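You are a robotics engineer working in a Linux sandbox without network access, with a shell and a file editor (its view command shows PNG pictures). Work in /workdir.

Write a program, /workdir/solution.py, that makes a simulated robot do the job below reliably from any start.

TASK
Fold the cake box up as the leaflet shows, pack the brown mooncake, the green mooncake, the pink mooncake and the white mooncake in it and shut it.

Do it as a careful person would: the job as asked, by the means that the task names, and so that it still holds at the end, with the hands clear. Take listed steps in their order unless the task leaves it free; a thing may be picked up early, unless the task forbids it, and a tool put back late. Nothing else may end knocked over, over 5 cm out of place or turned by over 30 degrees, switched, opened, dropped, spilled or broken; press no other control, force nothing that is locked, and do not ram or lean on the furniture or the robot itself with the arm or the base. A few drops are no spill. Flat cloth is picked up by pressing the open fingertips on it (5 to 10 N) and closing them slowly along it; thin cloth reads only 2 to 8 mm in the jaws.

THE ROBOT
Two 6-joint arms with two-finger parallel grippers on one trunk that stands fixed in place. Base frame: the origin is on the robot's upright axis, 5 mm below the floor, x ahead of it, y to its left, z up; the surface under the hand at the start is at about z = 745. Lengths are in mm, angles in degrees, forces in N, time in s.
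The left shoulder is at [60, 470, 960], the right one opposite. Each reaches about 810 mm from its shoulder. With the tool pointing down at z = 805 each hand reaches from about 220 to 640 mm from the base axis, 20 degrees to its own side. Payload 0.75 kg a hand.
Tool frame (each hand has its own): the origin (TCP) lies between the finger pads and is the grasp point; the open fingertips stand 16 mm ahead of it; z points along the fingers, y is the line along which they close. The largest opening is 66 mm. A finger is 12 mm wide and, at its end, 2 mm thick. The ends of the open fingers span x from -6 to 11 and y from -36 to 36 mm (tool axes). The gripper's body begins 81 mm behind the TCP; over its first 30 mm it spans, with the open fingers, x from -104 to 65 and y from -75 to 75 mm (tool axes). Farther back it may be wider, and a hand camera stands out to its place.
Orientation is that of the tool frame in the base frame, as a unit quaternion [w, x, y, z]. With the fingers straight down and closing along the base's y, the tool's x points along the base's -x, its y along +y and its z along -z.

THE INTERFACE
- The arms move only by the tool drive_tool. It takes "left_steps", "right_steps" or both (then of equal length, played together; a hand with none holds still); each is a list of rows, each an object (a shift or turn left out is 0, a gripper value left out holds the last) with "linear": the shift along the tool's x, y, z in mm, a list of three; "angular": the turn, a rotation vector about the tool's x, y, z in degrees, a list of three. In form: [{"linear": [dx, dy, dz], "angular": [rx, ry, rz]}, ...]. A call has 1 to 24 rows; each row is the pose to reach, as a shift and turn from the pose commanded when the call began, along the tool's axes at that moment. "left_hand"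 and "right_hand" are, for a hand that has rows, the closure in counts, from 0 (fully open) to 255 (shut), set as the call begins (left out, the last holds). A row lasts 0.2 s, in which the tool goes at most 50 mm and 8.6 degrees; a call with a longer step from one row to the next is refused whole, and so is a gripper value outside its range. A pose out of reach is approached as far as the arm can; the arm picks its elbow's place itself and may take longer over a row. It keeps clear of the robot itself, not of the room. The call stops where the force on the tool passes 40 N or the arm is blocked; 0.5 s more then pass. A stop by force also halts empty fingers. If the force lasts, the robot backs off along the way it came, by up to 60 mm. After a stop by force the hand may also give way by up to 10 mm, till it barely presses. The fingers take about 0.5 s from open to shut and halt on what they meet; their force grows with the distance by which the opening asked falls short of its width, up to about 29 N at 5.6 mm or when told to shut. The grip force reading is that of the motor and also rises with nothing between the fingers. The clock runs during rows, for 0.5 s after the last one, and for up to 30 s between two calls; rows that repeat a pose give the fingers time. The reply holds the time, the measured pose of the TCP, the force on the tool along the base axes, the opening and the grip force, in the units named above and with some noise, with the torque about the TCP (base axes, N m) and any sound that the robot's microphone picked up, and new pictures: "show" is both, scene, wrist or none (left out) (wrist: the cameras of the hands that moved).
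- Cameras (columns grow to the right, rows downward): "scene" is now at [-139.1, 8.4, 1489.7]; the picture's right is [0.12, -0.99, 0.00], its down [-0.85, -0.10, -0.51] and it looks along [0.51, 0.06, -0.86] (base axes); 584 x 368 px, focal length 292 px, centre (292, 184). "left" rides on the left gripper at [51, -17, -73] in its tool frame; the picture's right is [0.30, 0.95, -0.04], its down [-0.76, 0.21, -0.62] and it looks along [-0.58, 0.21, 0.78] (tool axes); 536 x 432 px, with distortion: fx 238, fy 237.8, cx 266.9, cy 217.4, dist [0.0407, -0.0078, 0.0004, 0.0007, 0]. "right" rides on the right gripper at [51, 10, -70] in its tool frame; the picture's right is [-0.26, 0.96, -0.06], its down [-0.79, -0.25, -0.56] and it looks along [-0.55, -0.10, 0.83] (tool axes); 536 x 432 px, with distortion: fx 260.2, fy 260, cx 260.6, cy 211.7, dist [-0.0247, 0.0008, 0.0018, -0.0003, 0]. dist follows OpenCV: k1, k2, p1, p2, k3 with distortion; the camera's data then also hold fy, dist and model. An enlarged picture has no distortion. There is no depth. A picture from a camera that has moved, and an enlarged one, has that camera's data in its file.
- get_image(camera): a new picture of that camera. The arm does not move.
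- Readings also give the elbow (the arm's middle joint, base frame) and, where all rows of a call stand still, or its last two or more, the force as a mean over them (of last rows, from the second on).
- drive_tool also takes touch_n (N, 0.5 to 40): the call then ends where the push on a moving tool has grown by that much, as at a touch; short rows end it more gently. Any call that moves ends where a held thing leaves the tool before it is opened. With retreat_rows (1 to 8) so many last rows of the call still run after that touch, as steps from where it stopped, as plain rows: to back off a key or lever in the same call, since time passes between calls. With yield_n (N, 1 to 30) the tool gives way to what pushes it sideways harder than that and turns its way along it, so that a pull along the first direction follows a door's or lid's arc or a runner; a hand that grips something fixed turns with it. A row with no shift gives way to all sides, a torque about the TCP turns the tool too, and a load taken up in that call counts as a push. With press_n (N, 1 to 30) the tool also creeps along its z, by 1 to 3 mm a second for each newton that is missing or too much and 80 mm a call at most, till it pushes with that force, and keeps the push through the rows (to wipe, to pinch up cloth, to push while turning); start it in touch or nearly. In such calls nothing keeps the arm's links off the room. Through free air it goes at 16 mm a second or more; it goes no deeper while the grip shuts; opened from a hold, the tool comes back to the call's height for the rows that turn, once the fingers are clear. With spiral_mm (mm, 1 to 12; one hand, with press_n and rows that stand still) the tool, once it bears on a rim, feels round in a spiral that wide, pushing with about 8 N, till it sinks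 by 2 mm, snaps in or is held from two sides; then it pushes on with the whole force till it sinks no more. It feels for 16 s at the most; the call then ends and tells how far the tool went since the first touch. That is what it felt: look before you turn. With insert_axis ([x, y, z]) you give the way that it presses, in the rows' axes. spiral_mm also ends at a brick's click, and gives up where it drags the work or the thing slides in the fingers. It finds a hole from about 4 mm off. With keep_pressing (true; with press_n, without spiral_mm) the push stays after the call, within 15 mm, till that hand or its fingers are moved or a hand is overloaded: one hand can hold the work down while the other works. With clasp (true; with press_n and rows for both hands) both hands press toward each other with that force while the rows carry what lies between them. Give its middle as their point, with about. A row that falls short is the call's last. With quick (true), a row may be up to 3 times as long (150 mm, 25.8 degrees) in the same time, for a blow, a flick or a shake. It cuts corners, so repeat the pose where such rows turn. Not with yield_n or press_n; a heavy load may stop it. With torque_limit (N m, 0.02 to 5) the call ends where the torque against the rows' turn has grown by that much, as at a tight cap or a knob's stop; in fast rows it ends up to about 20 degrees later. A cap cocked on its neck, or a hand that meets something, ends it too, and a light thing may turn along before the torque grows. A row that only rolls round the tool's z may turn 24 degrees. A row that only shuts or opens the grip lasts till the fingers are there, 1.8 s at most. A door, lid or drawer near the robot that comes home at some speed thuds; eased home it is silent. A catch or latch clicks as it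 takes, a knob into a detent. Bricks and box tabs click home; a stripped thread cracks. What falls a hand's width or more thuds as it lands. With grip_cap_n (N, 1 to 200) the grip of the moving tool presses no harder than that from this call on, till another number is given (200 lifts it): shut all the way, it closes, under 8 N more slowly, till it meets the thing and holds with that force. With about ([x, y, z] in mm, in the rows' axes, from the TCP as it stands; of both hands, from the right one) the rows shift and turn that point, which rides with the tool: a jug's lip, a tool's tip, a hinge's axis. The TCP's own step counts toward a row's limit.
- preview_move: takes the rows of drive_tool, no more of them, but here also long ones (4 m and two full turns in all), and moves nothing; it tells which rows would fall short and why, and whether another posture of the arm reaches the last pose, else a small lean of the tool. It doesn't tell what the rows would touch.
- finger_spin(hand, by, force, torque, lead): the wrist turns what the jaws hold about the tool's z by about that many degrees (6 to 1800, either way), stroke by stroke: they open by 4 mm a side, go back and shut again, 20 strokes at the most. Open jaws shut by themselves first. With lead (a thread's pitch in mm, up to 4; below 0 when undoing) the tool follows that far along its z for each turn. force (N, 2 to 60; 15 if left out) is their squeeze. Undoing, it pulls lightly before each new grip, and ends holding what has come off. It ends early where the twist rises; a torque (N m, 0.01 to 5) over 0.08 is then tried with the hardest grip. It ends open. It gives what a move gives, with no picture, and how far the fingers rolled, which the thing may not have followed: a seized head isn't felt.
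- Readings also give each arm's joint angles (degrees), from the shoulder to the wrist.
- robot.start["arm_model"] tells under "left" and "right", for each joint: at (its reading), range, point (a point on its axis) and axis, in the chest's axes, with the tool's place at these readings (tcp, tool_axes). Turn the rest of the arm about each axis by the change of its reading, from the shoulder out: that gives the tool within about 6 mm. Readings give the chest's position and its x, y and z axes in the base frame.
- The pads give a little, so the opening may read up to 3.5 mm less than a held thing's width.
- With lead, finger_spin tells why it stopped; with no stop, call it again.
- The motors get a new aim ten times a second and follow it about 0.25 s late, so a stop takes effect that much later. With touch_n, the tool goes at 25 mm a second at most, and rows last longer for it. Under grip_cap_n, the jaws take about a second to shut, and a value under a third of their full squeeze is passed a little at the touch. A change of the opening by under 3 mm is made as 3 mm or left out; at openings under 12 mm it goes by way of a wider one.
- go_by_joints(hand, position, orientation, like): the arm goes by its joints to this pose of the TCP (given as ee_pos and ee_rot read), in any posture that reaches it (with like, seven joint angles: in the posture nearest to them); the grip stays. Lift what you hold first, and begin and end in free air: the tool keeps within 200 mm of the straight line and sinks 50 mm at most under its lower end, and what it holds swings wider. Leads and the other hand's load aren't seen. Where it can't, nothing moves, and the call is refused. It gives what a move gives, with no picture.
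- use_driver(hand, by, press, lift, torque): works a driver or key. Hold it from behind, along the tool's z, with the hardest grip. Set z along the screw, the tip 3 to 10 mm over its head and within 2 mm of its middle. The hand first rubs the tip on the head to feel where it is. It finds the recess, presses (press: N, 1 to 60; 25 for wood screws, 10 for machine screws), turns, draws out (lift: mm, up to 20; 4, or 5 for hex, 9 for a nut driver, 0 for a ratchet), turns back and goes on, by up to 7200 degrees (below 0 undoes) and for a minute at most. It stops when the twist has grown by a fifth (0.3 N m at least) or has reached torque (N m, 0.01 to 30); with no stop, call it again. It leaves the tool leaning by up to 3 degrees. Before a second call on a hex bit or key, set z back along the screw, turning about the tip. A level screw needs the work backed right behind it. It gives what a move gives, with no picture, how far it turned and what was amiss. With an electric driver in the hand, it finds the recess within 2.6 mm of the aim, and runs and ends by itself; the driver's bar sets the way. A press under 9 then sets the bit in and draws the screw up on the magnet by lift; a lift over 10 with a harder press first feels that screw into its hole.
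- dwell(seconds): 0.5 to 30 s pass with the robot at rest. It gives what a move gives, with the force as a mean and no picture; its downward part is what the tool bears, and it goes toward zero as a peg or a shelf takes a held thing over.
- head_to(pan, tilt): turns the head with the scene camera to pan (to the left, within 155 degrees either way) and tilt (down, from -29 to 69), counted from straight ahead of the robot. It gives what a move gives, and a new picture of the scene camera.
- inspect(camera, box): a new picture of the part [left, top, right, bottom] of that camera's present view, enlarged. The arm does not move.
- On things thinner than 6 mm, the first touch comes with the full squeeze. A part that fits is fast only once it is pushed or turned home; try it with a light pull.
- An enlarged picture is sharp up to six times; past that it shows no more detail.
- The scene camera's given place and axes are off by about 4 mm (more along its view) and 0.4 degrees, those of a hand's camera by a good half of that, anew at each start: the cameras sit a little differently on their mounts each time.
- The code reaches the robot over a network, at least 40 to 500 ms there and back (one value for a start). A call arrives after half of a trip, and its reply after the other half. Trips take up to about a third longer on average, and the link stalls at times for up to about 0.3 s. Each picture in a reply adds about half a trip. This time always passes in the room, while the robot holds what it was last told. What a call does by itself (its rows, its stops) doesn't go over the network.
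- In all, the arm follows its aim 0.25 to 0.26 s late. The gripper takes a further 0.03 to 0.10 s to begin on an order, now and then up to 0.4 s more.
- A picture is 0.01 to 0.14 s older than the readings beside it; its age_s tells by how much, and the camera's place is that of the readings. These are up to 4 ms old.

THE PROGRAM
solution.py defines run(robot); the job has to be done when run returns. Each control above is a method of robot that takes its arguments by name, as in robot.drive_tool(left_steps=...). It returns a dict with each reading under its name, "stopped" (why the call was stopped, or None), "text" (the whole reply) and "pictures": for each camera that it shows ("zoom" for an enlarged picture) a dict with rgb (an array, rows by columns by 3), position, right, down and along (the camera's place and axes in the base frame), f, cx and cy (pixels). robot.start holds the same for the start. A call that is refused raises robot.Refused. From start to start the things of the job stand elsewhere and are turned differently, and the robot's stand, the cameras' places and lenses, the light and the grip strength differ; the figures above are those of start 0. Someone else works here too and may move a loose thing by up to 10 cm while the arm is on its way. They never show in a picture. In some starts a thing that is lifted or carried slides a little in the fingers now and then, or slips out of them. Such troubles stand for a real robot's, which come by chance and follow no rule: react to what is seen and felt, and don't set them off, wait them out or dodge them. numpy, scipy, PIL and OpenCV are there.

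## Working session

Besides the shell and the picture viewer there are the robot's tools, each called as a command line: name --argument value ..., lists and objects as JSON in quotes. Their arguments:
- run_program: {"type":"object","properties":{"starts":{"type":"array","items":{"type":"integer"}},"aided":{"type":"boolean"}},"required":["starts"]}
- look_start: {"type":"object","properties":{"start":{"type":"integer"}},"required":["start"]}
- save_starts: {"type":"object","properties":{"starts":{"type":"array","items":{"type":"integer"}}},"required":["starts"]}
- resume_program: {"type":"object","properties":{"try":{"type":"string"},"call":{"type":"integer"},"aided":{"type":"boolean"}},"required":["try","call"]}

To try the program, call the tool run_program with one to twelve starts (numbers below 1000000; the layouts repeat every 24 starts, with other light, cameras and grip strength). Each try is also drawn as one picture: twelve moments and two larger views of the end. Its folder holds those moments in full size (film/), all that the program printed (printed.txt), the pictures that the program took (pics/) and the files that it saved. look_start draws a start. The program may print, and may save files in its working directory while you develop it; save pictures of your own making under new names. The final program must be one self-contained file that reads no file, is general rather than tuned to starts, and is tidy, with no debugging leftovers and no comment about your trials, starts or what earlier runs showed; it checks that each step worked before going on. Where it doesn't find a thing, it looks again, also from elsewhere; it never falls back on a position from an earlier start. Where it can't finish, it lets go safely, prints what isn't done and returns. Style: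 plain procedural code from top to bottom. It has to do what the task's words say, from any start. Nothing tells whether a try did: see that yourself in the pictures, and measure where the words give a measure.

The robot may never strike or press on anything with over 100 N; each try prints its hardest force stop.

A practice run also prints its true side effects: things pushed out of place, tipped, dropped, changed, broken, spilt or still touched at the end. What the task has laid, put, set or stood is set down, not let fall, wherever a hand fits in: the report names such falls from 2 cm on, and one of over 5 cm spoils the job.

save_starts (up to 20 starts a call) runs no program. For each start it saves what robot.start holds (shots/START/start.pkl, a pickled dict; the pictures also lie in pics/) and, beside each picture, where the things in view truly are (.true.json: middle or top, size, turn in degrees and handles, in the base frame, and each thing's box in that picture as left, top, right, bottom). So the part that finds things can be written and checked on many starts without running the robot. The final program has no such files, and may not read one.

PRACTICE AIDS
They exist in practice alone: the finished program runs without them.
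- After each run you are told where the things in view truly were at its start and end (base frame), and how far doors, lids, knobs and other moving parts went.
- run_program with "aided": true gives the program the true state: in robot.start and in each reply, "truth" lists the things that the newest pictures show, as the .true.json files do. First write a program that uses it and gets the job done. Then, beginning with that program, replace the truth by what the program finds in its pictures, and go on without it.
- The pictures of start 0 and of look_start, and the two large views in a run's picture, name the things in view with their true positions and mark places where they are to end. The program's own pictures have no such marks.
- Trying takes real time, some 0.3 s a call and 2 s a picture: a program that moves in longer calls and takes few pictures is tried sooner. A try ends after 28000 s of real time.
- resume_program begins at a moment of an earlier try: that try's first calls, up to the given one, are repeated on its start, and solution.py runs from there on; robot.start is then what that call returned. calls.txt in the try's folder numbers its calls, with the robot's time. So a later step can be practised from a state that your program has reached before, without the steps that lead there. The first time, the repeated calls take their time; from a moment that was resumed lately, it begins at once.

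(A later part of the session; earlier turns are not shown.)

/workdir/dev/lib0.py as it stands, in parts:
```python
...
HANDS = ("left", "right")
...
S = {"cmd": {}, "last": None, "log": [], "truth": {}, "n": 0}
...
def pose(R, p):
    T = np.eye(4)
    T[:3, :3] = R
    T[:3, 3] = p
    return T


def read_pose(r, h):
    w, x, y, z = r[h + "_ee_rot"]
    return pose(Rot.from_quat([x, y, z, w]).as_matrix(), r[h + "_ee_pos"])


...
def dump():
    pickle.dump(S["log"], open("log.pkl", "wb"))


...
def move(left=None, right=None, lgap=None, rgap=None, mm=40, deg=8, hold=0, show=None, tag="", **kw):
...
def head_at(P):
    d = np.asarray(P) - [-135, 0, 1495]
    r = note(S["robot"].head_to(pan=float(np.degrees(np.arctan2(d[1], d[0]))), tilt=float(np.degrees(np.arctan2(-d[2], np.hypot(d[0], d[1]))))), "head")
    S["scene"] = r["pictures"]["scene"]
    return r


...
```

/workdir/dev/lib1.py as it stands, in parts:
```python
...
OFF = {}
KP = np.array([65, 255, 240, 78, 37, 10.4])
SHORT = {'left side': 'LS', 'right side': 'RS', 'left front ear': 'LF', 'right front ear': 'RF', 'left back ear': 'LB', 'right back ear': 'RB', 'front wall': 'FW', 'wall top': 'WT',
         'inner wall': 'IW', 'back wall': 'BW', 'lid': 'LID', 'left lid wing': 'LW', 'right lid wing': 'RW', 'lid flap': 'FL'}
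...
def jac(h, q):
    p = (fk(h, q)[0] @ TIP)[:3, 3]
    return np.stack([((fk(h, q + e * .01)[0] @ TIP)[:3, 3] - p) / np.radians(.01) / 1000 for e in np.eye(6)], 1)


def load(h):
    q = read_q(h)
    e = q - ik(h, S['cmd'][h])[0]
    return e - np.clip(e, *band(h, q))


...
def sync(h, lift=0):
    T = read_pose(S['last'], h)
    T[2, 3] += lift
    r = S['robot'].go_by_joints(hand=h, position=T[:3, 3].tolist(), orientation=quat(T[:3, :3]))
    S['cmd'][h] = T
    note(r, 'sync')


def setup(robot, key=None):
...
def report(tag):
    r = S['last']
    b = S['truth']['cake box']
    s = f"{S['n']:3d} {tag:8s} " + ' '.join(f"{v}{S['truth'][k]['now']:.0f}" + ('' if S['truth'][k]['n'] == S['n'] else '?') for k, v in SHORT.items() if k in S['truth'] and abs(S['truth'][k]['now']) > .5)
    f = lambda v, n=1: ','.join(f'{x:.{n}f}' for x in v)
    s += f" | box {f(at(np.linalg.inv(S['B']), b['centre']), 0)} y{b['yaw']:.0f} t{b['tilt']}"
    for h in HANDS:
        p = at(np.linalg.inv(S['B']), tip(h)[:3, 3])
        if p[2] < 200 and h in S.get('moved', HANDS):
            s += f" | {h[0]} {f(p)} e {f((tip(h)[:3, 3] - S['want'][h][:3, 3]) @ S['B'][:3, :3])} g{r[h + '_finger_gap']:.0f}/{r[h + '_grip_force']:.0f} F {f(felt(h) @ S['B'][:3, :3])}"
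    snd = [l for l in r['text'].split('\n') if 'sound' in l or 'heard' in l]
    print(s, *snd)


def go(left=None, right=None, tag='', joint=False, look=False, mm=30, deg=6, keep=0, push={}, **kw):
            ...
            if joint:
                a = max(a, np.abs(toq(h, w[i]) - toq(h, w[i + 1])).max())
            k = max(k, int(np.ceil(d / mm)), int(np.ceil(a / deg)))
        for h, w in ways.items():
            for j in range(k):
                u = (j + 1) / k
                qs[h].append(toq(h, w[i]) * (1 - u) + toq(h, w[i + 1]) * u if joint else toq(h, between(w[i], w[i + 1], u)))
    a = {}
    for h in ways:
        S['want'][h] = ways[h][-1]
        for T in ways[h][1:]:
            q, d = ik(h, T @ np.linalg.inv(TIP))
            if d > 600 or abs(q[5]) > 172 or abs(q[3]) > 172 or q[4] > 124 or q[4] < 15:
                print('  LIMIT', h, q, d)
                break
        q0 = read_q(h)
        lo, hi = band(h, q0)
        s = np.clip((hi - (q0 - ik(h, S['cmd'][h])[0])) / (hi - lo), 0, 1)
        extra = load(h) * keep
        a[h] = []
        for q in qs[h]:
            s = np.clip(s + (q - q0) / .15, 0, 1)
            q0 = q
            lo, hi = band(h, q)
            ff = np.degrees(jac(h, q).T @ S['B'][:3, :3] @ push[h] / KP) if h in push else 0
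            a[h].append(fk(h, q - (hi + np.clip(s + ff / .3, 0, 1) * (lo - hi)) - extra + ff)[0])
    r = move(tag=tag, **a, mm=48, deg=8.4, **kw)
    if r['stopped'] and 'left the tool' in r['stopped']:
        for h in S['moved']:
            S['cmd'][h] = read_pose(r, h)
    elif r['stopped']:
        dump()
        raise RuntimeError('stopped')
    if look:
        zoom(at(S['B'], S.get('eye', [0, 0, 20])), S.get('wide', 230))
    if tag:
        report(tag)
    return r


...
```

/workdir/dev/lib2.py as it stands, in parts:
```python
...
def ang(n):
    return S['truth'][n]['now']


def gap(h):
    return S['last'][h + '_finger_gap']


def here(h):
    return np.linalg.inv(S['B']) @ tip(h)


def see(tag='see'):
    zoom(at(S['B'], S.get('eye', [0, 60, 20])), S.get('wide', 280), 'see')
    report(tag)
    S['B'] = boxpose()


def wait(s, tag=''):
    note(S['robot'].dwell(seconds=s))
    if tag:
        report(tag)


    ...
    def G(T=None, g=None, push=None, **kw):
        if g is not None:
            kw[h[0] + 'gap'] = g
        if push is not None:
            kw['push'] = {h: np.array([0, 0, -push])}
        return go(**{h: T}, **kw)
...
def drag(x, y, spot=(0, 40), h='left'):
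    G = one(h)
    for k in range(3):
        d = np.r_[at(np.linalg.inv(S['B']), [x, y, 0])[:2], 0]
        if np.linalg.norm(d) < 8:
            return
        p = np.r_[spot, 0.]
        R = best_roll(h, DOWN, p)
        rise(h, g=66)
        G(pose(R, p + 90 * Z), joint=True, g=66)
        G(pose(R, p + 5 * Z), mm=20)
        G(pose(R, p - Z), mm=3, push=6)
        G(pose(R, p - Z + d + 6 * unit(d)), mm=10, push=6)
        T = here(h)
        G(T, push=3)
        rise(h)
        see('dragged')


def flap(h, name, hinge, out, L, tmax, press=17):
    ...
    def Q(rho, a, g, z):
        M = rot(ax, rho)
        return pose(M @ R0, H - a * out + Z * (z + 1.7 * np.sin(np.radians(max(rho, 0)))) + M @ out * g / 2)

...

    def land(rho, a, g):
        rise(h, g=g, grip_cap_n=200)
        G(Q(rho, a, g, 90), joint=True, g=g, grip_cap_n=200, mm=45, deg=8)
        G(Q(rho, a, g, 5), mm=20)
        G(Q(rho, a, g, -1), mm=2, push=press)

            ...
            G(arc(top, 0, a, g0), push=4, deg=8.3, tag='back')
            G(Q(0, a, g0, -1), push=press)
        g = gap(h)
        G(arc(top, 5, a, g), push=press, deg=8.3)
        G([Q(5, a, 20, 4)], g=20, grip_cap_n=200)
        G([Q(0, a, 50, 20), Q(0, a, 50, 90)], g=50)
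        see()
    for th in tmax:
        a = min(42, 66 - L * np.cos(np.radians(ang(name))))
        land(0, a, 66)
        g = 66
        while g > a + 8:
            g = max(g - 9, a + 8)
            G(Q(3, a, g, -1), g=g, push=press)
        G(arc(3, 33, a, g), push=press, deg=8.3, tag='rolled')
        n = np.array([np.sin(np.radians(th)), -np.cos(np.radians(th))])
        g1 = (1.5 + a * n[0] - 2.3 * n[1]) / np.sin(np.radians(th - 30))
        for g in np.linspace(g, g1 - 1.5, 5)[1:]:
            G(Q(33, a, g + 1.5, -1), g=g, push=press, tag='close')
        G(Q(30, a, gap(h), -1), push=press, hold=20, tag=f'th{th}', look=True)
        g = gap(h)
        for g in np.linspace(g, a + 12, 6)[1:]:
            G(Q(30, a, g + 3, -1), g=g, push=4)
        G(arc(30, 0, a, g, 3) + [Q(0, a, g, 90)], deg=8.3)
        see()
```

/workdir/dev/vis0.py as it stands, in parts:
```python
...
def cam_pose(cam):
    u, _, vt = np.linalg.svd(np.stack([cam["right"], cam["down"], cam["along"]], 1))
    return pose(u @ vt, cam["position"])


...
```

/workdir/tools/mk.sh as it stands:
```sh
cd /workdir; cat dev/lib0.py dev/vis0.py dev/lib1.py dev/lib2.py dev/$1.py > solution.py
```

run_program --starts '[13]' --aided true

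```text
start 13: the program crashed; ended at 103 s after 76 calls; force stops 1, the hardest at 40 N; side effects: cake box left side is still touched; picture: runs/026_start13/film.png
truly, at the start (base frame, mm): cake box middle [433.0, 76.0, 742.0], turned 20.0 degrees; brown mooncake middle [263.0, -230.0, 755.0], turned 6.0 degrees; cake box inside top [433.0, 77.0, 744.0], turned 20.0 degrees; green mooncake middle [437.0, -328.0, 755.0], turned -60.0 degrees; pink mooncake middle [557.0, -183.0, 755.0], turned 54.0 degrees; white mooncake middle [360.0, -149.0, 755.0], turned 117.0 degrees; cake box left side middle [328.0, 37.0, 742.0], turned to -0.0 degrees (shut 90.0, open 0.0); cake box left back ear middle [293.0, 133.0, 742.0], turned to 0.0 degrees (shut 90.0, open 0.0); cake box left front ear middle [363.0, -59.0, 742.0], turned to -0.0 degrees (shut 90.0, open 0.0); cake box back wall middle [398.0, 172.0, 742.0], turned to -0.0 degrees (shut 90.0, open 0.0); cake box left lid wing middle [269.0, 231.0, 742.0], turned to 0.0 degrees (shut 90.0, open 0.0); cake box front wall middle [468.0, -21.0, 742.0], turned to -0.0 degrees (shut 90.0, open 0.0); cake box wall top middle [478.0, -48.0, 742.0], turned to -0.0 degrees (shut 90.0, open 0.0); cake box lid middle [365.0, 263.0, 742.0], turned to 0.0 degrees (shut 90.0, open 0.0); cake box inner wall middle [488.0, -74.0, 742.0], turned to -0.0 degrees (shut 90.0, open 0.0); cake box right side middle [539.0, 114.0, 742.0], turned to -0.0 degrees (shut 90.0, open 0.0)
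truly, at the end (base frame, mm): cake box middle [448.0, 173.0, 742.0], turned 24.0 degrees; brown mooncake middle [263.0, -230.0, 755.0], turned 6.0 degrees; cake box inside top [447.0, 175.0, 744.0], turned 24.0 degrees; green mooncake middle [437.0, -328.0, 755.0], turned -60.0 degrees; pink mooncake middle [557.0, -183.0, 755.0], turned 54.0 degrees; white mooncake middle [360.0, -149.0, 755.0], turned 117.0 degrees; cake box left side middle [359.0, 134.0, 765.0], turned to 64.3 degrees (shut 90.0, open 0.0); cake box left front ear middle [400.0, 40.0, 765.0], turned to 0.0 degrees (shut 90.0, open 0.0); cake box left back ear middle [318.0, 227.0, 765.0], turned to 0.1 degrees (shut 90.0, open 0.0); cake box front wall middle [489.0, 80.0, 742.0], turned to 0.3 degrees (shut 90.0, open 0.0); cake box back wall middle [407.0, 267.0, 742.0], turned to 0.1 degrees (shut 90.0, open 0.0); cake box wall top middle [501.0, 53.0, 742.0], turned to -0.0 degrees (shut 90.0, open 0.0); cake box inner wall middle [512.0, 27.0, 743.0], turned to -0.0 degrees (shut 90.0, open 0.0); cake box left lid wing middle [273.0, 318.0, 743.0], turned to 1.2 degrees (shut 90.0, open 0.0); cake box right side middle [551.0, 219.0, 742.0], turned to 0.1 degrees (shut 90.0, open 0.0); cake box lid middle [367.0, 356.0, 742.0], turned to -0.1 degrees (shut 90.0, open 0.0)
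truly, parts that move: cake box left side turns from 90 (shut) to 0 (open) degrees: -0 at the start, -0 to 118.8 on the way, 64.3 at the end; cake box left back ear turns from 90 (shut) to 0 (open) degrees: 0 at the start, 0 to 0.1 on the way, 0.1 at the end; cake box left front ear turns from 90 (shut) to 0 (open) degrees: -0 at the start, -0 to 0.1 on the way, 0 at the end; cake box back wall turns from 90 (shut) to 0 (open) degrees: -0 at the start, -0 to 3.3 on the way, 0.1 at the end; cake box left lid wing turns from 90 (shut) to 0 (open) degrees: 0 at the start, 0 to 1.2 on the way, 1.2 at the end; cake box front wall turns from 90 (shut) to 0 (open) degrees: -0 at the start, -0 to 0.4 on the way, 0.3 at the end; cake box wall top turns from 90 (shut) to 0 (open) degrees: -0 at the start, -0 to -0 on the way, -0 at the end; cake box lid turns from 90 (shut) to 0 (open) degrees: 0 at the start, -0.2 to 0.9 on the way, -0.1 at the end
2.2,0.6 g62/9 F -0.9,0.6,17.1
 23 roll     LS46 | box -0,-0,-2 y19 t0 | l -102.0,1.7,17.1 e -3.3,1.7,-3.0 g53/8 F -1.1,-0.5,11.0
 27 back     LS22 | box 3,-1,-2 y20 t0 | l -112.2,-1.4,-0.1 e -4.2,-1.4,0.9 g65/0 F -0.7,2.1,10.3
 30 pinch    LS22 | box 2,-2,-2 y20 t0 | l -105.0,-1.0,-0.4 e -5.7,-1.0,0.6 g51/9 F -1.8,-0.2,17.4
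 31 roll     LS66 | box 2,-2,-2 y20 t0 | l -97.0,-0.9,14.9 e -2.5,-0.9,-1.5 g46/9 F -1.1,-1.0,12.1
 36 back     LS34 | box 4,-3,-2 y20 t0 | l -111.0,-3.0,-0.1 e -3.0,-3.0,0.9 g65/0 F -0.4,1.0,9.1
 42 pinch    LS65 | box 3,-3,-2 y20 t0 | l -90.7,-2.0,-0.2 e -3.5,-2.0,0.8 g23/2 F -1.1,-0.8,16.8
 43 roll     LS119 | box 3,-3,-2 y20 t0 | l -82.1,-1.6,2.7 e 1.6,-1.6,-4.6 g8/0 F 0.7,-2.8,11.2
 47 see      LS65 | box 10,-3,-2 y20 t0 | l -100.9,-0.2,88.8 e -0.9,-0.2,-1.2 g50/0 F 0.4,-1.5,-4.0
 53 rolled   LS21 LW1 | box 24,12,-2 y24 t0 | l -69.5,1.1,12.1 e -4.1,1.1,-1.4 g46/0 F -1.3,-1.3,7.9
 54 close    LS21 LW1 | box 24,12,-2 y24 t0 | l -69.2,1.0,12.2 e -5.3,1.0,-0.4 g46/0 F -1.4,-1.4,9.4
 55 close    LS21 LW1 | box 24,12,-2 y24 t0 | l -65.6,0.9,9.6 e -3.9,0.9,-1.5 g36/0 F -0.8,-0.8,12.7
 56 close    LS21 LW1 | box 24,12,-2 y24 t0 | l -65.3,0.8,9.5 e -5.8,0.8,-0.1 g36/0 F -1.3,-0.9,13.5
 57 close    LS21 LW1 | box 23,13,-2 y24 t0 | l -61.3,0.6,6.5 e -4.0,0.6,-1.8 g25/0 F -0.4,-1.7,13.7
 59 th135    LS21 LW1 | box 24,11,-2 y24 t0 | l -60.6,-0.6,6.2 e -5.4,-0.6,0.2 g25/0 F 0.1,-0.5,20.7
 66 see      LS21 LW1 | box 28,9,-2 y25 t0 | l -70.0,-3.3,91.0 e 1.5,-3.3,1.0 g54/0 F -0.3,0.8,-0.3
 75 rolled   LS60 LW1 | box 12,-5,-2 y24 t0 | l -91.6,-3.7,11.5 e -12.2,-3.7,4.5 g42/20 F -3.8,-1.7,10.9
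STOPPED 76 close stopped in row 1 (left hand): the force on the tool passed its limit at 40 N (the readings are from after the stop)
Traceback (most recent call last):
  File "solution.py", line 597, in run
    flap('left','left side',(-86.5,0),(-1,0),51.5,[135,145,152])
    ~~~~^^^^^^^^^^^^^^^^^^^^^^^^^^^^^^^^^^^^^^^^^^^^^^^^^^^^^^^^
  File "solution.py", line 584, in flap
    G(Q(33, a, g + 1.5, -1), g=g, push=press, tag='close')
    ~^^^^^^^^^^^^^^^^^^^^^^^^^^^^^^^^^^^^^^^^^^^^^^^^^^^^^
  File "solution.py", line 489, in G
    return go(**{h: T}, **kw)
  File "solution.py", line 410, in go
    raise RuntimeError('stopped')
RuntimeError: stopped
```

```bash
cd /workdir && cat > tools/lg.py <<'EOF'
import pickle,sys,glob,numpy as np
for f in ('lib0','vis0','lib1'): exec(open(f'/workdir/dev/{f}.py').read())
d=glob.glob(f'/workdir/runs/{int(sys.argv[1]):03d}_*')[0]
L=pickle.load(open(d+'/log.pkl','rb'))
for l in L[int(sys.argv[2]):int(sys.argv[3])+1]:
    r=l['r']
    T={t['name'].replace('cake box ',''):t for t in r.get('truth') or []}
    print(l['n'],l['tag'],r.get('t'),*[(r[h+'_ee_pos'],r[h+'_finger_gap'],r[h+'_grip_force'],r[h+'_force']) for h in (sys.argv[4:] or ['left']) if 't' in r],T.get('cake box',{}).get('centre'),{v:T[k]['now'] for k,v in SHORT.items() if k in T and abs(T[k]['now'])>.6})
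EOF
python3 tools/lg.py 26 42 56
```

```text
42  58.5 ([315.3, 118.7, 760.8], 22.6, 2.4, [-2.3, -1.2, 19.9]) [404.0, 152.0, 742.0] {'LS': 65.3}
43 roll 62.6 ([335.5, 122.9, 762.3], 8.2, 0.1, [-1.4, 1.1, 21.7]) [404.0, 152.0, 742.0] {'LS': 118.8}
44  64.4 ([323.8, 120.3, 761.2], 9.8, 0.1, [1.0, -2.2, 25.5]) [404.0, 152.0, 742.0] {'LS': 85.8}
45  65.2 ([321.5, 120.0, 764.8], 19.5, 0.3, [7.9, -8.2, -5.6]) [409.0, 154.0, 742.0] {'LS': 71.5}
46  66.6 ([304.1, 116.7, 849.5], 49.5, 0.0, [-0.5, 0.8, -5.1]) [410.0, 154.0, 742.0] {'LS': 65.3}
47 see None [410.0, 154.0, 742.0] {'LS': 65.3}
48  68.0 ([340.9, 126.7, 849.9], 65.5, 0.1, [-6.3, 9.0, 1.7]) [410.0, 154.0, 742.0] {'LS': 65.3}
49  69.6 ([336.6, 122.4, 768.1], 65.5, 0.3, [1.8, -2.3, 4.2]) [428.0, 172.0, 759.0] {'LS': 19.3, 'BW': 3.3, 'LID': 0.9, 'LW': 1.1}
50  71.2 ([335.1, 124.7, 760.3], 65.9, 1.0, [-2.0, 1.2, 24.8]) [428.0, 174.0, 742.0] {'LW': 1.2}
51  72.5 ([337.4, 125.2, 762.1], 56.2, 0.1, [-9.0, 6.4, 24.8]) [429.0, 175.0, 742.0] {'LS': 3.7, 'LW': 1.2}
52  73.3 ([340.5, 126.4, 762.1], 49.5, 0.0, [-8.6, 6.2, 24.2]) [429.0, 174.0, 742.0] {'LS': 3.7, 'LW': 1.2}
53 rolled 74.8 ([355.0, 129.0, 772.6], 46.0, 0.0, [-13.4, 10.0, 28.7]) [429.0, 174.0, 742.0] {'LS': 20.9, 'LW': 1.2}
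54 close 75.6 ([355.4, 129.0, 772.6], 46.0, 0.1, [-15.4, 10.3, 29.2]) [429.0, 174.0, 742.0] {'LS': 20.9, 'LW': 1.2}
55 close 76.9 ([359.0, 130.2, 770.0], 35.9, 0.1, [-14.0, 10.6, 28.0]) [429.0, 174.0, 742.0] {'LS': 20.9, 'LW': 1.2}
56 close 77.7 ([359.3, 130.2, 769.9], 35.5, 0.1, [-15.2, 9.7, 29.4]) [429.0, 174.0, 742.0] {'LS': 20.9, 'LW': 1.2}
```

```bash
cd /workdir && python3 - <<'EOF'
s=open('dev/lib2.py').read()
s=s.replace("""        a = min(42, 66 - L * np.cos(np.radians(ang(name))))
        land(0, a, 66)
""","""        a = min(40, 65 - L * np.cos(np.radians(ang(name))))
        press = 12
        land(0, a, 66, 14)
""").replace("def land(rho, a, g):","def land(rho, a, g, clear=0):").replace("G(Q(rho, a, g, 90), joint","G(Q(rho, a - clear, g, 90), joint").replace("G(Q(rho, a, g, 5), mm=20)","G([Q(rho, a - clear, g, 20), Q(rho, a, g, 5)], mm=20)")
open('dev/lib2.py','w').write(s)
s=open('dev/lib1.py').read()
s=s.replace("    print(s, *snd)","    with open('report.txt', 'a') as f:\n        print(s, *snd, file=f)")
open('dev/lib1.py','w').write(s)
EOF
cat > tools/rep.sh <<'EOF'
cd /workdir; d=$(ls -d runs/* | tail -1); echo $d; tail -n ${1:-100} $d/report.txt | cut -c1-${2:-220}
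EOF
sh tools/mk.sh e11
```

```text
(no output)
```

run_program --starts '[13]' --aided true

```text
start 13: the program crashed; ended at 146 s after 109 calls; force stops 1, the hardest at 40 N; side effects: cake box is still touched; picture: runs/027_start13/film.png
truly, at the start (base frame, mm): cake box middle [433.0, 76.0, 742.0], turned 20.0 degrees; brown mooncake middle [263.0, -230.0, 755.0], turned 6.0 degrees; cake box inside top [433.0, 77.0, 744.0], turned 20.0 degrees; green mooncake middle [437.0, -328.0, 755.0], turned -60.0 degrees; pink mooncake middle [557.0, -183.0, 755.0], turned 54.0 degrees; white mooncake middle [360.0, -149.0, 755.0], turned 117.0 degrees; cake box left side middle [328.0, 37.0, 742.0], turned to -0.0 degrees (shut 90.0, open 0.0); cake box left back ear middle [293.0, 133.0, 742.0], turned to 0.0 degrees (shut 90.0, open 0.0); cake box left front ear middle [363.0, -59.0, 742.0], turned to -0.0 degrees (shut 90.0, open 0.0); cake box back wall middle [398.0, 172.0, 742.0], turned to -0.0 degrees (shut 90.0, open 0.0); cake box left lid wing middle [269.0, 231.0, 742.0], turned to 0.0 degrees (shut 90.0, open 0.0); cake box front wall middle [468.0, -21.0, 742.0], turned to -0.0 degrees (shut 90.0, open 0.0); cake box wall top middle [478.0, -48.0, 742.0], turned to -0.0 degrees (shut 90.0, open 0.0); cake box lid middle [365.0, 263.0, 742.0], turned to 0.0 degrees (shut 90.0, open 0.0); cake box inner wall middle [488.0, -74.0, 742.0], turned to -0.0 degrees (shut 90.0, open 0.0); cake box right side middle [539.0, 114.0, 742.0], turned to -0.0 degrees (shut 90.0, open 0.0)
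truly, at the end (base frame, mm): cake box middle [423.0, 148.0, 742.0], turned 21.0 degrees; brown mooncake middle [263.0, -230.0, 755.0], turned 6.0 degrees; cake box inside top [422.0, 150.0, 744.0], turned 21.0 degrees; green mooncake middle [437.0, -328.0, 755.0], turned -60.0 degrees; pink mooncake middle [557.0, -183.0, 755.0], turned 54.0 degrees; white mooncake middle [360.0, -149.0, 755.0], turned 117.0 degrees; cake box right side middle [528.0, 188.0, 742.0], turned to 0.0 degrees (shut 90.0, open 0.0); cake box right front ear middle [564.0, 92.0, 742.0], turned to 0.0 degrees (shut 90.0, open 0.0); cake box right back ear middle [492.0, 283.0, 742.0], turned to 0.0 degrees (shut 90.0, open 0.0); cake box front wall middle [459.0, 53.0, 742.0], turned to 0.0 degrees (shut 90.0, open 0.0); cake box back wall middle [387.0, 244.0, 742.0], turned to 0.0 degrees (shut 90.0, open 0.0); cake box wall top middle [469.0, 26.0, 742.0], turned to -0.0 degrees (shut 90.0, open 0.0); cake box inner wall middle [479.0, -1.0, 742.0], turned to -0.0 degrees (shut 90.0, open 0.0); cake box left side middle [340.0, 117.0, 768.0], turned to 85.5 degrees (shut 90.0, open 0.0); cake box right lid wing middle [446.0, 373.0, 742.0], turned to 0.0 degrees (shut 90.0, open 0.0); cake box left front ear middle [373.0, 20.0, 767.0], turned to -7.1 degrees (shut 90.0, open 0.0)
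truly, parts that move: cake box left side turns from 90 (shut) to 0 (open) degrees: -0 at the start, -0 to 144.3 on the way, 85.5 at the end; cake box left back ear turns from 90 (shut) to 0 (open) degrees: 0 at the start, -22.2 to 0.1 on the way, -7 at the end; cake box left front ear turns from 90 (shut) to 0 (open) degrees: -0 at the start, -22.2 to 0.1 on the way, -7.1 at the end; cake box back wall turns from 90 (shut) to 0 (open) degrees: -0 at the start, -0 to 0.1 on the way, 0 at the end; cake box left lid wing turns from 90 (shut) to 0 (open) degrees: 0 at the start, 0 to 0 on the way, 0 at the end; cake box front wall turns from 90 (shut) to 0 (open) degrees: -0 at the start, -0 to -0 on the way, 0 at the end; cake box wall top turns from 90 (shut) to 0 (open) degrees: -0 at the start, -0 to -0 on the way, -0 at the end; cake box lid turns from 90 (shut) to 0 (open) degrees: 0 at the start, 0 to 0 on the way, 0 at the end
STOPPED 109  stopped in row 2 (left hand): the force on the tool passed its limit at 40 N (the readings are from after the stop)
Traceback (most recent call last):
  File "solution.py", line 600, in run
    flap('left','right side',(86.5,0),(1,0),51.5,[148])
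    ~~~~^^^^^^^^^^^^^^^^^^^^^^^^^^^^^^^^^^^^^^^^^^^^^^^
  File "solution.py", line 549, in flap
    land(-2.2, a, g0)
    ~~~~^^^^^^^^^^^^^
  File "solution.py", line 544, in land
    G(Q(rho, a, g, -1), mm=2, push=press)
    ~^^^^^^^^^^^^^^^^^^^^^^^^^^^^^^^^^^^^
  File "solution.py", line 490, in G
    return go(**{h: T}, **kw)
  File "solution.py", line 411, in go
    raise RuntimeError('stopped')
RuntimeError: stopped
```

```bash
sh /workdir/tools/rep.sh
```

```text
runs/027_start13
  4 see       | box -0,1,-2 y20 t0
 11 dragged   | box -4,75,-2 y20 t0 | l -5.0,126.6,92.2 e 0.8,0.1,2.2 g66/0 F 0.0,0.0,0.0
 18 dragged   | box 0,8,-2 y20 t0 | l -0.5,51.4,89.4 e 2.1,-1.8,-0.6 g66/0 F 0.2,-0.3,-2.1
 22 pinch     | box -1,0,-2 y19 t0 | l -106.6,2.3,-1.9 e -1.9,2.3,0.3 g63/9 F -1.1,0.9,18.1
 23 roll     LS47 | box -1,0,-2 y20 t0 | l -101.6,2.4,17.0 e -2.6,2.4,-3.2 g53/8 F -0.7,-0.8,11.0
 27 back     LS22 | box 3,-2,-2 y20 t0 | l -111.3,-1.0,-0.1 e -3.3,-1.0,0.9 g66/0 F -0.6,2.1,10.1
 30 pinch    LS22 | box 3,-2,-2 y20 t0 | l -104.4,-0.5,-0.3 e -4.7,-0.5,0.7 g52/10 F -1.4,-0.4,16.6
 31 roll     LS67 | box 3,-2,-2 y20 t0 | l -96.8,-0.4,14.8 e -2.1,-0.4,-1.9 g46/9 F -1.0,-0.7,11.7
 37 back     LS35 | box 4,-4,-2 y20 t0 | l -110.4,-2.7,-0.1 e -2.4,-2.7,0.9 g65/0 F -0.5,1.9,11.1
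 44 pinch    LS76 | box 4,-4,-2 y20 t0 | l -85.4,-1.8,-0.4 e -2.9,-1.8,0.6 g14/3 F -0.7,-1.8,14.2
 45 roll     LS112 | box 5,-3,-2 y20 t0 | l -81.4,-0.8,1.0 e -0.4,-0.8,-2.3 g3/3 F -0.3,-2.3,7.7
 49 see      LS61 | box 13,-3,-2 y20 t0 | l -99.2,-0.2,91.5 e 0.8,-0.2,1.5 g50/0 F -0.1,0.3,0.3
 55 rolled   LS106 | box 0,-3,-2 y20 t0 | l -66.0,3.7,12.2 e 0.6,3.7,-0.8 g46/0 F -0.9,2.0,5.4
 56 close    LS112 | box 0,-3,-2 y20 t0 | l -64.0,3.5,11.0 e 1.1,3.5,-1.0 g41/0 F -0.8,2.1,7.2
 57 close    LS118 | box 0,-3,-2 y20 t0 | l -62.4,3.4,9.8 e 0.6,3.4,-0.8 g36/0 F -0.5,1.5,7.5
 58 close    LS127 | box 0,-3,-2 y20 t0 | l -60.5,3.4,8.3 e 0.4,3.4,-0.9 g32/0 F -0.3,0.8,7.9
 59 close    LS135 LF-2 LB-2 | box 0,-3,-2 y20 t0 | l -59.0,3.4,7.5 e -0.2,3.4,-0.4 g28/0 F -0.6,1.5,8.5
 61 th135    LS136 LF-3 LB-3 | box 1,-4,-2 y20 t0 | l -58.5,1.4,7.1 e 0.0,1.4,0.3 g28/0 F 0.2,1.1,16.3
 68 see      LS80 LF-1 LB-1 | box 4,-7,-2 y21 t0 | l -74.0,-2.2,91.1 e -1.5,-2.2,1.1 g52/0 F 0.0,-0.0,-0.0
 74 rolled   LS108 LF-1 LB-1 | box -3,-0,-2 y20 t0 | l -67.7,0.9,12.1 e -1.1,0.9,-0.9 g46/0 F -1.2,0.4,3.3
 75 close    LS114 LF-1 LB-1 | box -3,-0,-2 y20 t0 | l -65.0,1.0,10.7 e -0.4,1.0,-1.0 g40/0 F -0.8,0.8,6.6
 76 close    LS123 LF-1 LB-1 | box -3,-0,-2 y20 t0 | l -63.1,0.9,9.2 e -1.0,0.9,-0.8 g34/0 F -0.8,0.8,8.5
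 77 close    LS135 LF-1 LB-1 | box -3,-0,-2 y20 t0 | l -61.4,0.7,7.7 e -1.9,0.7,-0.7 g29/0 F -0.9,0.4,8.3
 78 close    LS139 LF-8 LB-8 | box -3,-0,-2 y20 t0 | l -61.3,0.5,7.2 e -4.4,0.5,0.5 g26/4 F -1.3,0.1,9.3
 80 th145    LS141 LF-13 LB-13 | box -2,-1,-2 y20 t0 | l -61.2,-0.0,6.6 e -3.6,-0.0,0.3 g25/3 F 0.2,-0.6,14.8
 87 see      LS83 | box 0,-2,-2 y21 t0 | l -73.0,-0.5,90.0 e -0.5,-0.5,-0.0 g52/0 F 0.0,-0.0,-0.4
 93 rolled   LS108 | box -3,-0,-2 y20 t0 | l -67.7,1.5,12.1 e -1.0,1.5,-0.9 g46/0 F -0.7,0.1,5.0
 94 close    LS115 | box -3,-0,-2 y20 t0 | l -65.3,1.3,10.5 e -0.9,1.3,-1.0 g39/0 F 0.1,-0.8,9.4
 95 close    LS126 | box -3,-0,-2 y20 t0 | l -63.0,1.2,8.8 e -1.7,1.2,-0.8 g33/0 F 0.1,-1.2,9.3
 96 close    LS137 LF-4 LB-4 | box -3,-0,-2 y20 t0 | l -61.8,1.1,7.3 e -3.3,1.1,-0.4 g27/2 F -0.2,-1.5,10.0
 97 close    LS142 LF-15 LB-15 | box -3,-0,-2 y20 t0 | l -62.3,0.5,6.5 e -6.8,0.5,0.7 g23/5 F -0.8,-1.5,13.1
 99 th152    LS144 LF-22 LB-22 | box -3,-0,-2 y20 t0 | l -61.9,-0.2,5.9 e -5.4,-0.2,0.3 g23/5 F -0.4,0.9,16.0
106 see      LS86 LF-7 LB-7 | box 1,-2,-2 y21 t0 | l -72.7,-1.3,89.1 e -0.2,-1.3,-0.9 g52/0 F 0.2,-0.5,-1.5
```

```bash
cd /workdir && python3 tools/lg.py 27 107 109; python3 tools/lg.py 27 19 32;  python3 tools/lg.py 27 89 99
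```

```text
107  143.0 ([530.1, 186.7, 851.6], 65.9, 0.0, [-15.1, 7.7, -0.6]) [423.0, 148.0, 742.0] {'LS': 85.5, 'LF': -7.1}
108  144.6 ([527.3, 180.9, 766.4], 65.9, 0.1, [2.1, -1.0, 1.6]) [423.0, 148.0, 742.0] {'LS': 85.5, 'LF': -7.1}
109  145.6 ([524.9, 182.2, 759.0], 65.9, 0.3, [5.2, -2.3, 2.4]) [423.0, 148.0, 742.0] {'LS': 85.5, 'LF': -7.1}
19  23.3 ([297.9, 112.1, 850.9], 65.9, 0.0, [-2.0, 4.5, 1.7]) [401.0, 153.0, 742.0] {}
20  24.9 ([300.2, 113.1, 764.7], 65.9, 0.1, [1.7, -1.8, 3.6]) [401.0, 153.0, 742.0] {}
21  26.3 ([298.4, 115.9, 759.1], 65.5, 0.1, [0.0, 0.2, 23.7]) [401.0, 153.0, 742.0] {}
22  27.6 ([299.2, 116.2, 758.9], 62.8, 8.9, [-5.2, 4.3, 24.5]) [400.0, 153.0, 742.0] {}
23 roll 31.9 ([316.9, 118.9, 776.5], 53.0, 7.5, [-8.8, 7.0, 25.0]) [400.0, 153.0, 742.0] {'LS': 46.8}
24  33.2 ([317.3, 117.9, 778.0], 56.6, 0.1, [-10.9, 7.2, 10.3]) [402.0, 152.0, 742.0] {'LS': 22.1}
25  34.0 ([316.5, 117.4, 779.4], 60.1, 0.0, [-1.9, 0.7, 9.9]) [402.0, 152.0, 742.0] {'LS': 22.1}
26  35.2 ([316.1, 116.7, 780.6], 64.0, 0.1, [-7.1, 4.6, 11.0]) [403.0, 152.0, 742.0] {'LS': 22.1}
27 back 37.0 ([296.9, 111.6, 760.9], 65.5, 0.1, [0.6, -2.4, 12.2]) [404.0, 152.0, 742.0] {'LS': 22.1}
28  37.7 ([296.8, 111.8, 760.5], 65.1, 0.1, [-2.6, -1.0, 22.3]) [404.0, 152.0, 742.0] {'LS': 22.1}
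29  38.5 ([301.3, 113.6, 760.7], 55.4, 0.0, [-2.8, 0.1, 23.0]) [404.0, 152.0, 742.0] {'LS': 22.1}
30  39.3 ([303.1, 114.4, 760.7], 51.5, 10.5, [-5.0, 2.2, 20.3]) [404.0, 152.0, 742.0] {'LS': 22.5}
31 roll 44.0 ([322.4, 117.9, 774.3], 45.6, 8.9, [-9.3, 6.4, 26.8]) [404.0, 152.0, 742.0] {'LS': 66.8}
32  45.3 ([321.2, 117.1, 776.1], 49.5, 0.0, [-10.0, 5.3, 9.2]) [404.0, 152.0, 742.0] {'LS': 59.0}
89  118.2 ([348.4, 118.0, 766.8], 65.5, 0.1, [-7.6, 7.3, 2.1]) [421.0, 149.0, 742.0] {'LS': 83.4}
90  119.6 ([347.5, 119.1, 760.5], 65.5, 0.0, [-2.9, 5.5, 18.6]) [421.0, 149.0, 742.0] {'LS': 83.3}
91  120.9 ([351.0, 120.5, 762.2], 56.2, 0.1, [-5.0, 4.6, 17.4]) [419.0, 149.0, 742.0] {'LS': 83.2}
92  122.2 ([353.9, 121.4, 762.0], 48.0, 0.0, [-6.6, 4.7, 18.2]) [418.0, 148.0, 742.0] {'LS': 83.2}
93 rolled 123.7 ([367.8, 124.5, 772.6], 45.6, 0.0, [-10.2, 7.5, 21.5]) [418.0, 148.0, 742.0] {'LS': 107.7}
94 close 124.5 ([370.3, 125.3, 771.0], 39.0, 0.1, [-9.5, 6.6, 20.4]) [418.0, 148.0, 742.0] {'LS': 115.4}
95 close 125.8 ([372.4, 126.0, 769.3], 32.8, 0.0, [-11.3, 7.4, 21.1]) [418.0, 148.0, 742.0] {'LS': 126.3}
96 close 127.1 ([373.7, 126.3, 767.8], 27.3, 1.9, [-12.3, 8.4, 22.5]) [418.0, 148.0, 742.0] {'LS': 136.7, 'LF': -4.1, 'LB': -4.1}
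97 close 128.4 ([373.6, 125.5, 766.9], 23.0, 5.4, [-12.0, 8.2, 23.1]) [418.0, 148.0, 742.0] {'LS': 142.1, 'LF': -15.1, 'LB': -15.0}
98 th152 133.2 ([373.4, 124.7, 766.6], 22.6, 5.4, [0.5, 2.1, 19.6]) [418.0, 148.0, 742.0] {'LS': 144.3, 'LF': -22.2, 'LB': -22.2}
99  None [418.0, 148.0, 742.0] {'LS': 144.3, 'LF': -22.2, 'LB': -22.2}
```

```bash
cd /workdir && python3 - <<'EOF'
s=open('dev/lib1.py').read()
s=s.replace("""    a = {}
    for h in ways:
        S['want']""","""    a = {}
    old = S.setdefault('push', {h: np.zeros(3) for h in HANDS})
    new = {h: S['B'][:3, :3] @ push.get(h, np.zeros(3)) for h in ways}
    ramp = int(np.ceil(max([np.linalg.norm(new[h] - old[h]) / 4 for h in ways] + [1])))
    for h in ways:
        qs[h] += [qs[h][-1]] * (ramp - len(qs[h]))
        S['want']""").replace("for q in qs[h]:","for j, q in enumerate(qs[h]):").replace("ff = np.degrees(jac(h, q).T @ S['B'][:3, :3] @ push[h] / KP) if h in push else 0","ff = np.degrees(jac(h, q).T @ (old[h] + (new[h] - old[h]) * min(1, (j + 1) / ramp)) / KP)").replace("    r = move(tag=tag, **a,","    old.update(new)\n    r = move(tag=tag, **a,")
open('dev/lib1.py','w').write(s)
s=open('dev/lib2.py').read()
s=s.replace("        G(Q(rho, a, g, -1), mm=2, push=press)\n","        G(Q(rho, a, g, -1), mm=2, push=2)\n        G(Q(rho, a, g, -1), push=press)\n").replace("G(pose(R, p - Z), mm=3, push=6)","G(pose(R, p - Z), mm=2, push=3)")
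s+='''

def save():
    dump()
    keep = {k: S[k] for k in ('cmd', 'B', 'truth', 'push', 'want', 'n')}
    keep['scene'] = {k: v for k, v in S['scene'].items() if k != 'rgb'}
    for h in HANDS:
        cam = S['robot'].start['pictures'].get(h)
        keep['cam' + h] = S.get('cam' + h) or {k: v for k, v in cam.items() if k != 'rgb'}
        keep['M' + h] = S['M' + h] if 'M' + h in S else np.linalg.inv(read_pose(S['robot'].start, h)) @ cam_pose(cam)
    pickle.dump((keep, OFF), open(f"state{S['n']}.pkl", 'wb'))
    print('saved', S['n'])


def restore(robot):
    keep, off = pickle.loads(STATE)
    S.update(keep, robot=robot)
    OFF.update(off)
    S['log'] = [None] * (S['n'] + 1)
    wait(.5)
'''
open('dev/lib2.py','w').write(s)
EOF
cat > tools/mk.sh <<'EOF'
cd /workdir; cat dev/lib0.py dev/vis0.py dev/lib1.py dev/lib2.py dev/lib3.py dev/$1.py > solution.py
if [ -n "$2" ]; then python3 -c "
import glob
print('STATE =',open(glob.glob('runs/%03d_*/state$3.pkl'%$2)[0],'rb').read())" >> solution.py; fi
EOF
touch dev/lib3.py
cat > dev/e11.py <<'EOF'

def run(robot):
    setup(robot)
    head_at([400,170,800])
    see()
    drag(390,140)
    flap('left','left side',(-86.5,0),(-1,0),51.5,[155])
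    flap('left','right side',(86.5,0),(1,0),51.5,[155])
    drag(400,100,(0,0))
    save()
EOF
sh tools/mk.sh e11
```

```text
(no output)
```

run_program --starts '[13]' --aided true

```text
start 13: the program ran to its end; ended at 257 s after 180 calls; force stops 0; side effects: none; picture: runs/028_start13/film.png
truly, at the start (base frame, mm): cake box middle [433.0, 76.0, 742.0], turned 20.0 degrees; brown mooncake middle [263.0, -230.0, 755.0], turned 6.0 degrees; cake box inside top [433.0, 77.0, 744.0], turned 20.0 degrees; green mooncake middle [437.0, -328.0, 755.0], turned -60.0 degrees; pink mooncake middle [557.0, -183.0, 755.0], turned 54.0 degrees; white mooncake middle [360.0, -149.0, 755.0], turned 117.0 degrees; cake box left side middle [328.0, 37.0, 742.0], turned to -0.0 degrees (shut 90.0, open 0.0); cake box left back ear middle [293.0, 133.0, 742.0], turned to 0.0 degrees (shut 90.0, open 0.0); cake box left front ear middle [363.0, -59.0, 742.0], turned to -0.0 degrees (shut 90.0, open 0.0); cake box back wall middle [398.0, 172.0, 742.0], turned to -0.0 degrees (shut 90.0, open 0.0); cake box left lid wing middle [269.0, 231.0, 742.0], turned to 0.0 degrees (shut 90.0, open 0.0); cake box front wall middle [468.0, -21.0, 742.0], turned to -0.0 degrees (shut 90.0, open 0.0); cake box wall top middle [478.0, -48.0, 742.0], turned to -0.0 degrees (shut 90.0, open 0.0); cake box lid middle [365.0, 263.0, 742.0], turned to 0.0 degrees (shut 90.0, open 0.0); cake box inner wall middle [488.0, -74.0, 742.0], turned to -0.0 degrees (shut 90.0, open 0.0); cake box right side middle [539.0, 114.0, 742.0], turned to -0.0 degrees (shut 90.0, open 0.0)
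truly, at the end (base frame, mm): cake box middle [381.0, 118.0, 742.0], turned 19.0 degrees; brown mooncake middle [263.0, -230.0, 755.0], turned 6.0 degrees; cake box inside top [381.0, 119.0, 744.0], turned 19.0 degrees; green mooncake middle [437.0, -328.0, 755.0], turned -60.0 degrees; pink mooncake middle [557.0, -183.0, 755.0], turned 54.0 degrees; white mooncake middle [360.0, -149.0, 755.0], turned 117.0 degrees; cake box right side middle [473.0, 149.0, 765.0], turned to 65.0 degrees (shut 90.0, open 0.0); cake box front wall middle [414.0, 21.0, 742.0], turned to 0.0 degrees (shut 90.0, open 0.0); cake box left side middle [296.0, 89.0, 768.0], turned to 82.6 degrees (shut 90.0, open 0.0); cake box right front ear middle [506.0, 52.0, 765.0], turned to 0.0 degrees (shut 90.0, open 0.0); cake box wall top middle [423.0, -6.0, 742.0], turned to 0.0 degrees (shut 90.0, open 0.0); cake box left front ear middle [327.0, -8.0, 767.0], turned to -3.1 degrees (shut 90.0, open 0.0); cake box back wall middle [349.0, 215.0, 742.0], turned to -0.0 degrees (shut 90.0, open 0.0); cake box right back ear middle [441.0, 245.0, 765.0], turned to 0.0 degrees (shut 90.0, open 0.0); cake box inner wall middle [432.0, -33.0, 742.0], turned to 0.0 degrees (shut 90.0, open 0.0); cake box left back ear middle [262.0, 185.0, 767.0], turned to -3.0 degrees (shut 90.0, open 0.0)
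truly, parts that move: cake box left side turns from 90 (shut) to 0 (open) degrees: -0 at the start, -0 to 142.6 on the way, 82.6 at the end; cake box left back ear turns from 90 (shut) to 0 (open) degrees: 0 at the start, -17.6 to 0 on the way, -3 at the end; cake box left front ear turns from 90 (shut) to 0 (open) degrees: -0 at the start, -17.7 to -0 on the way, -3.1 at the end; cake box back wall turns from 90 (shut) to 0 (open) degrees: -0 at the start, -0.3 to -0 on the way, -0 at the end; cake box left lid wing turns from 90 (shut) to 0 (open) degrees: 0 at the start, 0 to 0 on the way, 0 at the end; cake box front wall turns from 90 (shut) to 0 (open) degrees: -0 at the start, -0 to 0.1 on the way, 0 at the end; cake box wall top turns from 90 (shut) to 0 (open) degrees: -0 at the start, -0 to -0 on the way, 0 at the end; cake box lid turns from 90 (shut) to 0 (open) degrees: 0 at the start, 0 to 0 on the way, 0 at the end
STOPPED 135  stopped in row 4 (left hand): the held thing left the tool
saved 180
```

```bash
sh /workdir/tools/rep.sh 36; tail -5 $(ls -d /workdir/runs/* | tail -1)/calls.txt
```

```text
runs/028_start13
 55 back     LS58 | box 5,-1,-2 y19 t0 | l -111.6,-2.6,0.0 e -3.6,-2.6,1.0 g66/0 F -0.4,1.3,9.6
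 62 pinch    LS77 | box 3,-1,-2 y18 t0 | l -85.8,-1.6,-0.4 e -3.4,-1.6,0.6 g11/1 F -0.7,-1.6,14.4
 63 roll     LS113 | box 4,-1,-2 y18 t0 | l -82.3,-1.2,0.8 e -2.6,-1.2,-1.8 g3/11 F -0.8,-2.2,9.6
 67 see      LS64 | box 9,-1,-2 y19 t0 | l -102.1,-0.8,89.3 e -2.1,-0.8,-0.7 g50/0 F 0.1,-0.3,-0.8
 74 rolled   LS105 | box -2,0,-2 y18 t0 | l -69.2,1.6,12.3 e -2.5,1.6,-0.7 g46/0 F -1.2,0.8,6.5
 75 close    LS113 | box -2,0,-2 y18 t0 | l -66.8,1.4,10.5 e -2.6,1.4,-0.9 g38/0 F -0.5,-0.4,8.8
 76 close    LS122 | box -2,0,-2 y18 t0 | l -64.5,1.2,8.7 e -3.5,1.2,-0.7 g32/0 F -0.2,-1.7,9.3
 77 close    LS135 LF-1 LB-1 | box -2,0,-2 y18 t0 | l -62.5,1.1,7.4 e -4.6,1.1,0.0 g26/0 F -0.4,-1.6,10.4
 78 close    LS140 LF-11 LB-11 | box -2,0,-2 y19 t0 | l -63.5,0.5,6.3 e -8.7,0.5,1.0 g21/5 F -1.1,-2.2,13.4
 80 th155    LS143 LF-18 LB-18 | box -1,-0,-2 y19 t0 | l -63.1,-0.1,5.7 e -7.4,-0.1,0.6 g21/5 F 0.1,-0.7,15.7
 87 see      LS83 LF-3 LB-3 | box 4,-2,-2 y19 t0 | l -74.0,-0.1,90.5 e -1.5,-0.1,0.5 g52/0 F 0.3,-1.0,-3.6
 92 pinch    LS83 LF-3 LB-3? | box 1,-0,-2 y19 t0 | l 105.4,0.7,-2.5 e 0.4,0.7,-0.3 g63/9 F 0.0,0.5,18.1
 93 roll     LS83 RS3 LF-3 LB-3 | box 1,-0,-2 y19 t0 | l 93.9,-1.0,16.4 e -5.3,-1.0,-4.0 g51/0 F 0.0,-0.1,8.5
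 97 back     LS83 RS3 LF-3 LB-3? | box 0,1,-2 y19 t0 | l 105.8,1.2,-0.7 e -2.2,1.2,0.3 g66/0 F 0.5,-1.2,3.7
 99 pinch    LS83 RS3 LF-3 LB-3? | box 0,1,-2 y19 t0 | l 104.9,1.2,-1.3 e -0.0,1.2,-0.3 g64/9 F -1.0,1.9,20.9
100 roll     LS83 RS46 LF-3 LB-3? | box -1,1,-2 y19 t0 | l 101.0,0.6,17.3 e 1.7,0.6,-3.2 g52/2 F 2.5,-2.0,13.2
104 back     LS83 RS22 LF-3 LB-3? | box -6,3,-2 y19 t0 | l 109.1,3.2,-0.8 e 1.1,3.2,0.2 g66/0 F -0.0,0.0,3.4
107 pinch    LS83 RS22 LF-3 LB-3? | box -5,3,-2 y19 t0 | l 102.2,2.7,-1.2 e 1.0,2.7,-0.2 g51/7 F -0.9,2.1,20.4
108 roll     LS83 RS62 LF-3 LB-3? | box -6,3,-2 y19 t0 | l 97.9,1.3,14.9 e 3.3,1.3,-1.6 g44/9 F 3.6,-2.5,11.8
114 back     LS83 RS31 LF-3 LB-3? | box -9,4,-2 y18 t0 | l 109.7,3.1,-0.6 e 1.7,3.1,0.4 g66/0 F 1.0,-1.2,3.2
118 pinch    LS83 RS32 LF-3 LB-3? | box -9,4,-2 y18 t0 | l 97.9,2.7,-1.3 e 2.1,2.7,-0.3 g42/7 F -0.1,1.3,18.4
119 roll     LS83 RS74 LF-3 LB-3? | box -9,4,-2 y18 t0 | l 91.9,1.0,12.8 e 0.9,1.0,-0.7 g39/9 F 1.0,-0.3,12.7
126 back     LS83 RS39 LF-3 LB-3? | box -10,5,-2 y18 t0 | l 108.1,1.9,-0.7 e 0.1,1.9,0.3 g66/0 F 0.5,-0.6,3.2
133 pinch    LS83 RS70 LF-3 LB-3? | box -10,5,-2 y18 t0 | l 83.2,1.5,-1.1 e 0.8,1.5,-0.1 g15/5 F -0.1,0.7,17.7
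134 roll     LS83 RS111 LF-3 LB-3 | box -10,5,-2 y18 t0 | l 76.8,0.8,1.0 e -4.6,0.8,-2.6 g5/6 F -0.5,0.7,13.8
138 see      LS83 RS60 LF-3 LB-3? | box -13,4,-2 y18 t0 | l 103.3,-2.1,99.9 e 3.3,-2.1,9.9 g50/0 F 1.1,-1.5,-2.5
146 rolled   LS83 RS102 LF-3 LB-3 | box 2,-0,-2 y18 t0 | l 70.5,-0.8,13.8 e 3.3,-0.8,1.1 g48/0 F 2.4,-2.1,13.2
147 close    LS83 RS106 LF-3 LB-3 | box -0,0,-2 y18 t0 | l 69.5,-0.4,11.7 e 4.7,-0.4,0.5 g40/1 F 3.0,-2.2,12.4
148 close    LS83 RS108 LF-3 LB-3 | box -6,1,-2 y18 t0 | l 66.5,0.9,9.6 e 4.8,0.9,0.4 g32/0 F 3.6,-3.2,16.2
149 close    LS83 RS112 LF-3 LB-3 | box -11,1,-2 y18 t0 | l 64.4,1.1,7.8 e 5.7,1.1,0.6 g25/0 F 4.0,-3.2,15.2
150 close    LS83 RS114 LF-3 LB-3 | box -17,1,-2 y18 t0 | l 61.4,1.3,5.6 e 5.7,1.3,0.4 g18/0 F 4.1,-3.2,14.1
152 th155    LS83 RS113 LF-3 LB-3 | box -19,2,-2 y18 t0 | l 59.6,1.6,4.8 e 4.3,1.6,0.5 g17/0 F 2.2,-3.0,23.2
159 see      LS83 RS65 LF-3 LB-3 | box -23,1,-2 y17 t0 | l 74.1,1.5,97.9 e 1.1,1.5,7.9 g51/0 F 3.3,-4.8,-16.2
166 dragged  LS83 RS65 LF-3 LB-3 | box 1,-3,-2 y18 t0 | l 25.4,-42.4,103.0 e 2.7,-2.7,13.0 g66/0 F 1.2,-2.4,-5.3
173 dragged  LS83 RS65 LF-3 LB-3 | box 3,-5,-2 y18 t0 | l 23.9,-40.8,101.9 e 3.3,-2.1,11.9 g66/0 F 1.0,-1.9,-4.8
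180 dragged  LS83 RS65 LF-3 LB-3 | box 4,-8,-2 y19 t0 | l 20.3,-35.1,100.5 e 1.4,-1.2,10.5 g66/0 F 1.4,-3.0,-8.7
176 253.1 s drive_tool
177 254.7 s drive_tool
178 255.5 s drive_tool
179 256.8 s drive_tool
180 256.9 s inspect
```

```bash
cd /workdir && python3 - <<'EOF'
s=open('dev/lib1.py').read()
s=s.replace("""            S['cmd'][h] = read_pose(r, h)
    elif""","""            S['cmd'][h] = read_pose(r, h)
            S['dirty' + h] = True
            old[h] = np.zeros(3)
    elif""")
open('dev/lib1.py','w').write(s)
s=open('dev/lib2.py').read()
s=s.replace("def see(tag='see'):\n","def see(tag='see'):\n    for h in HANDS:\n        if S.get('dirty' + h) and here(h)[2, 3] > 60:\n            sync(h, 10)\n            S['dirty' + h] = False\n")
s=s.replace("hold=20, tag=f'th{th}', look=True)","tag=f'th{th}')\n        wait(20, 'held')")
open('dev/lib2.py','w').write(s)
EOF
sed -i "s/(1,0),51.5,\[155\]/(1,0),51.5,[165]/" dev/e11.py
sh tools/mk.sh e11
```

```text
(no output)
```

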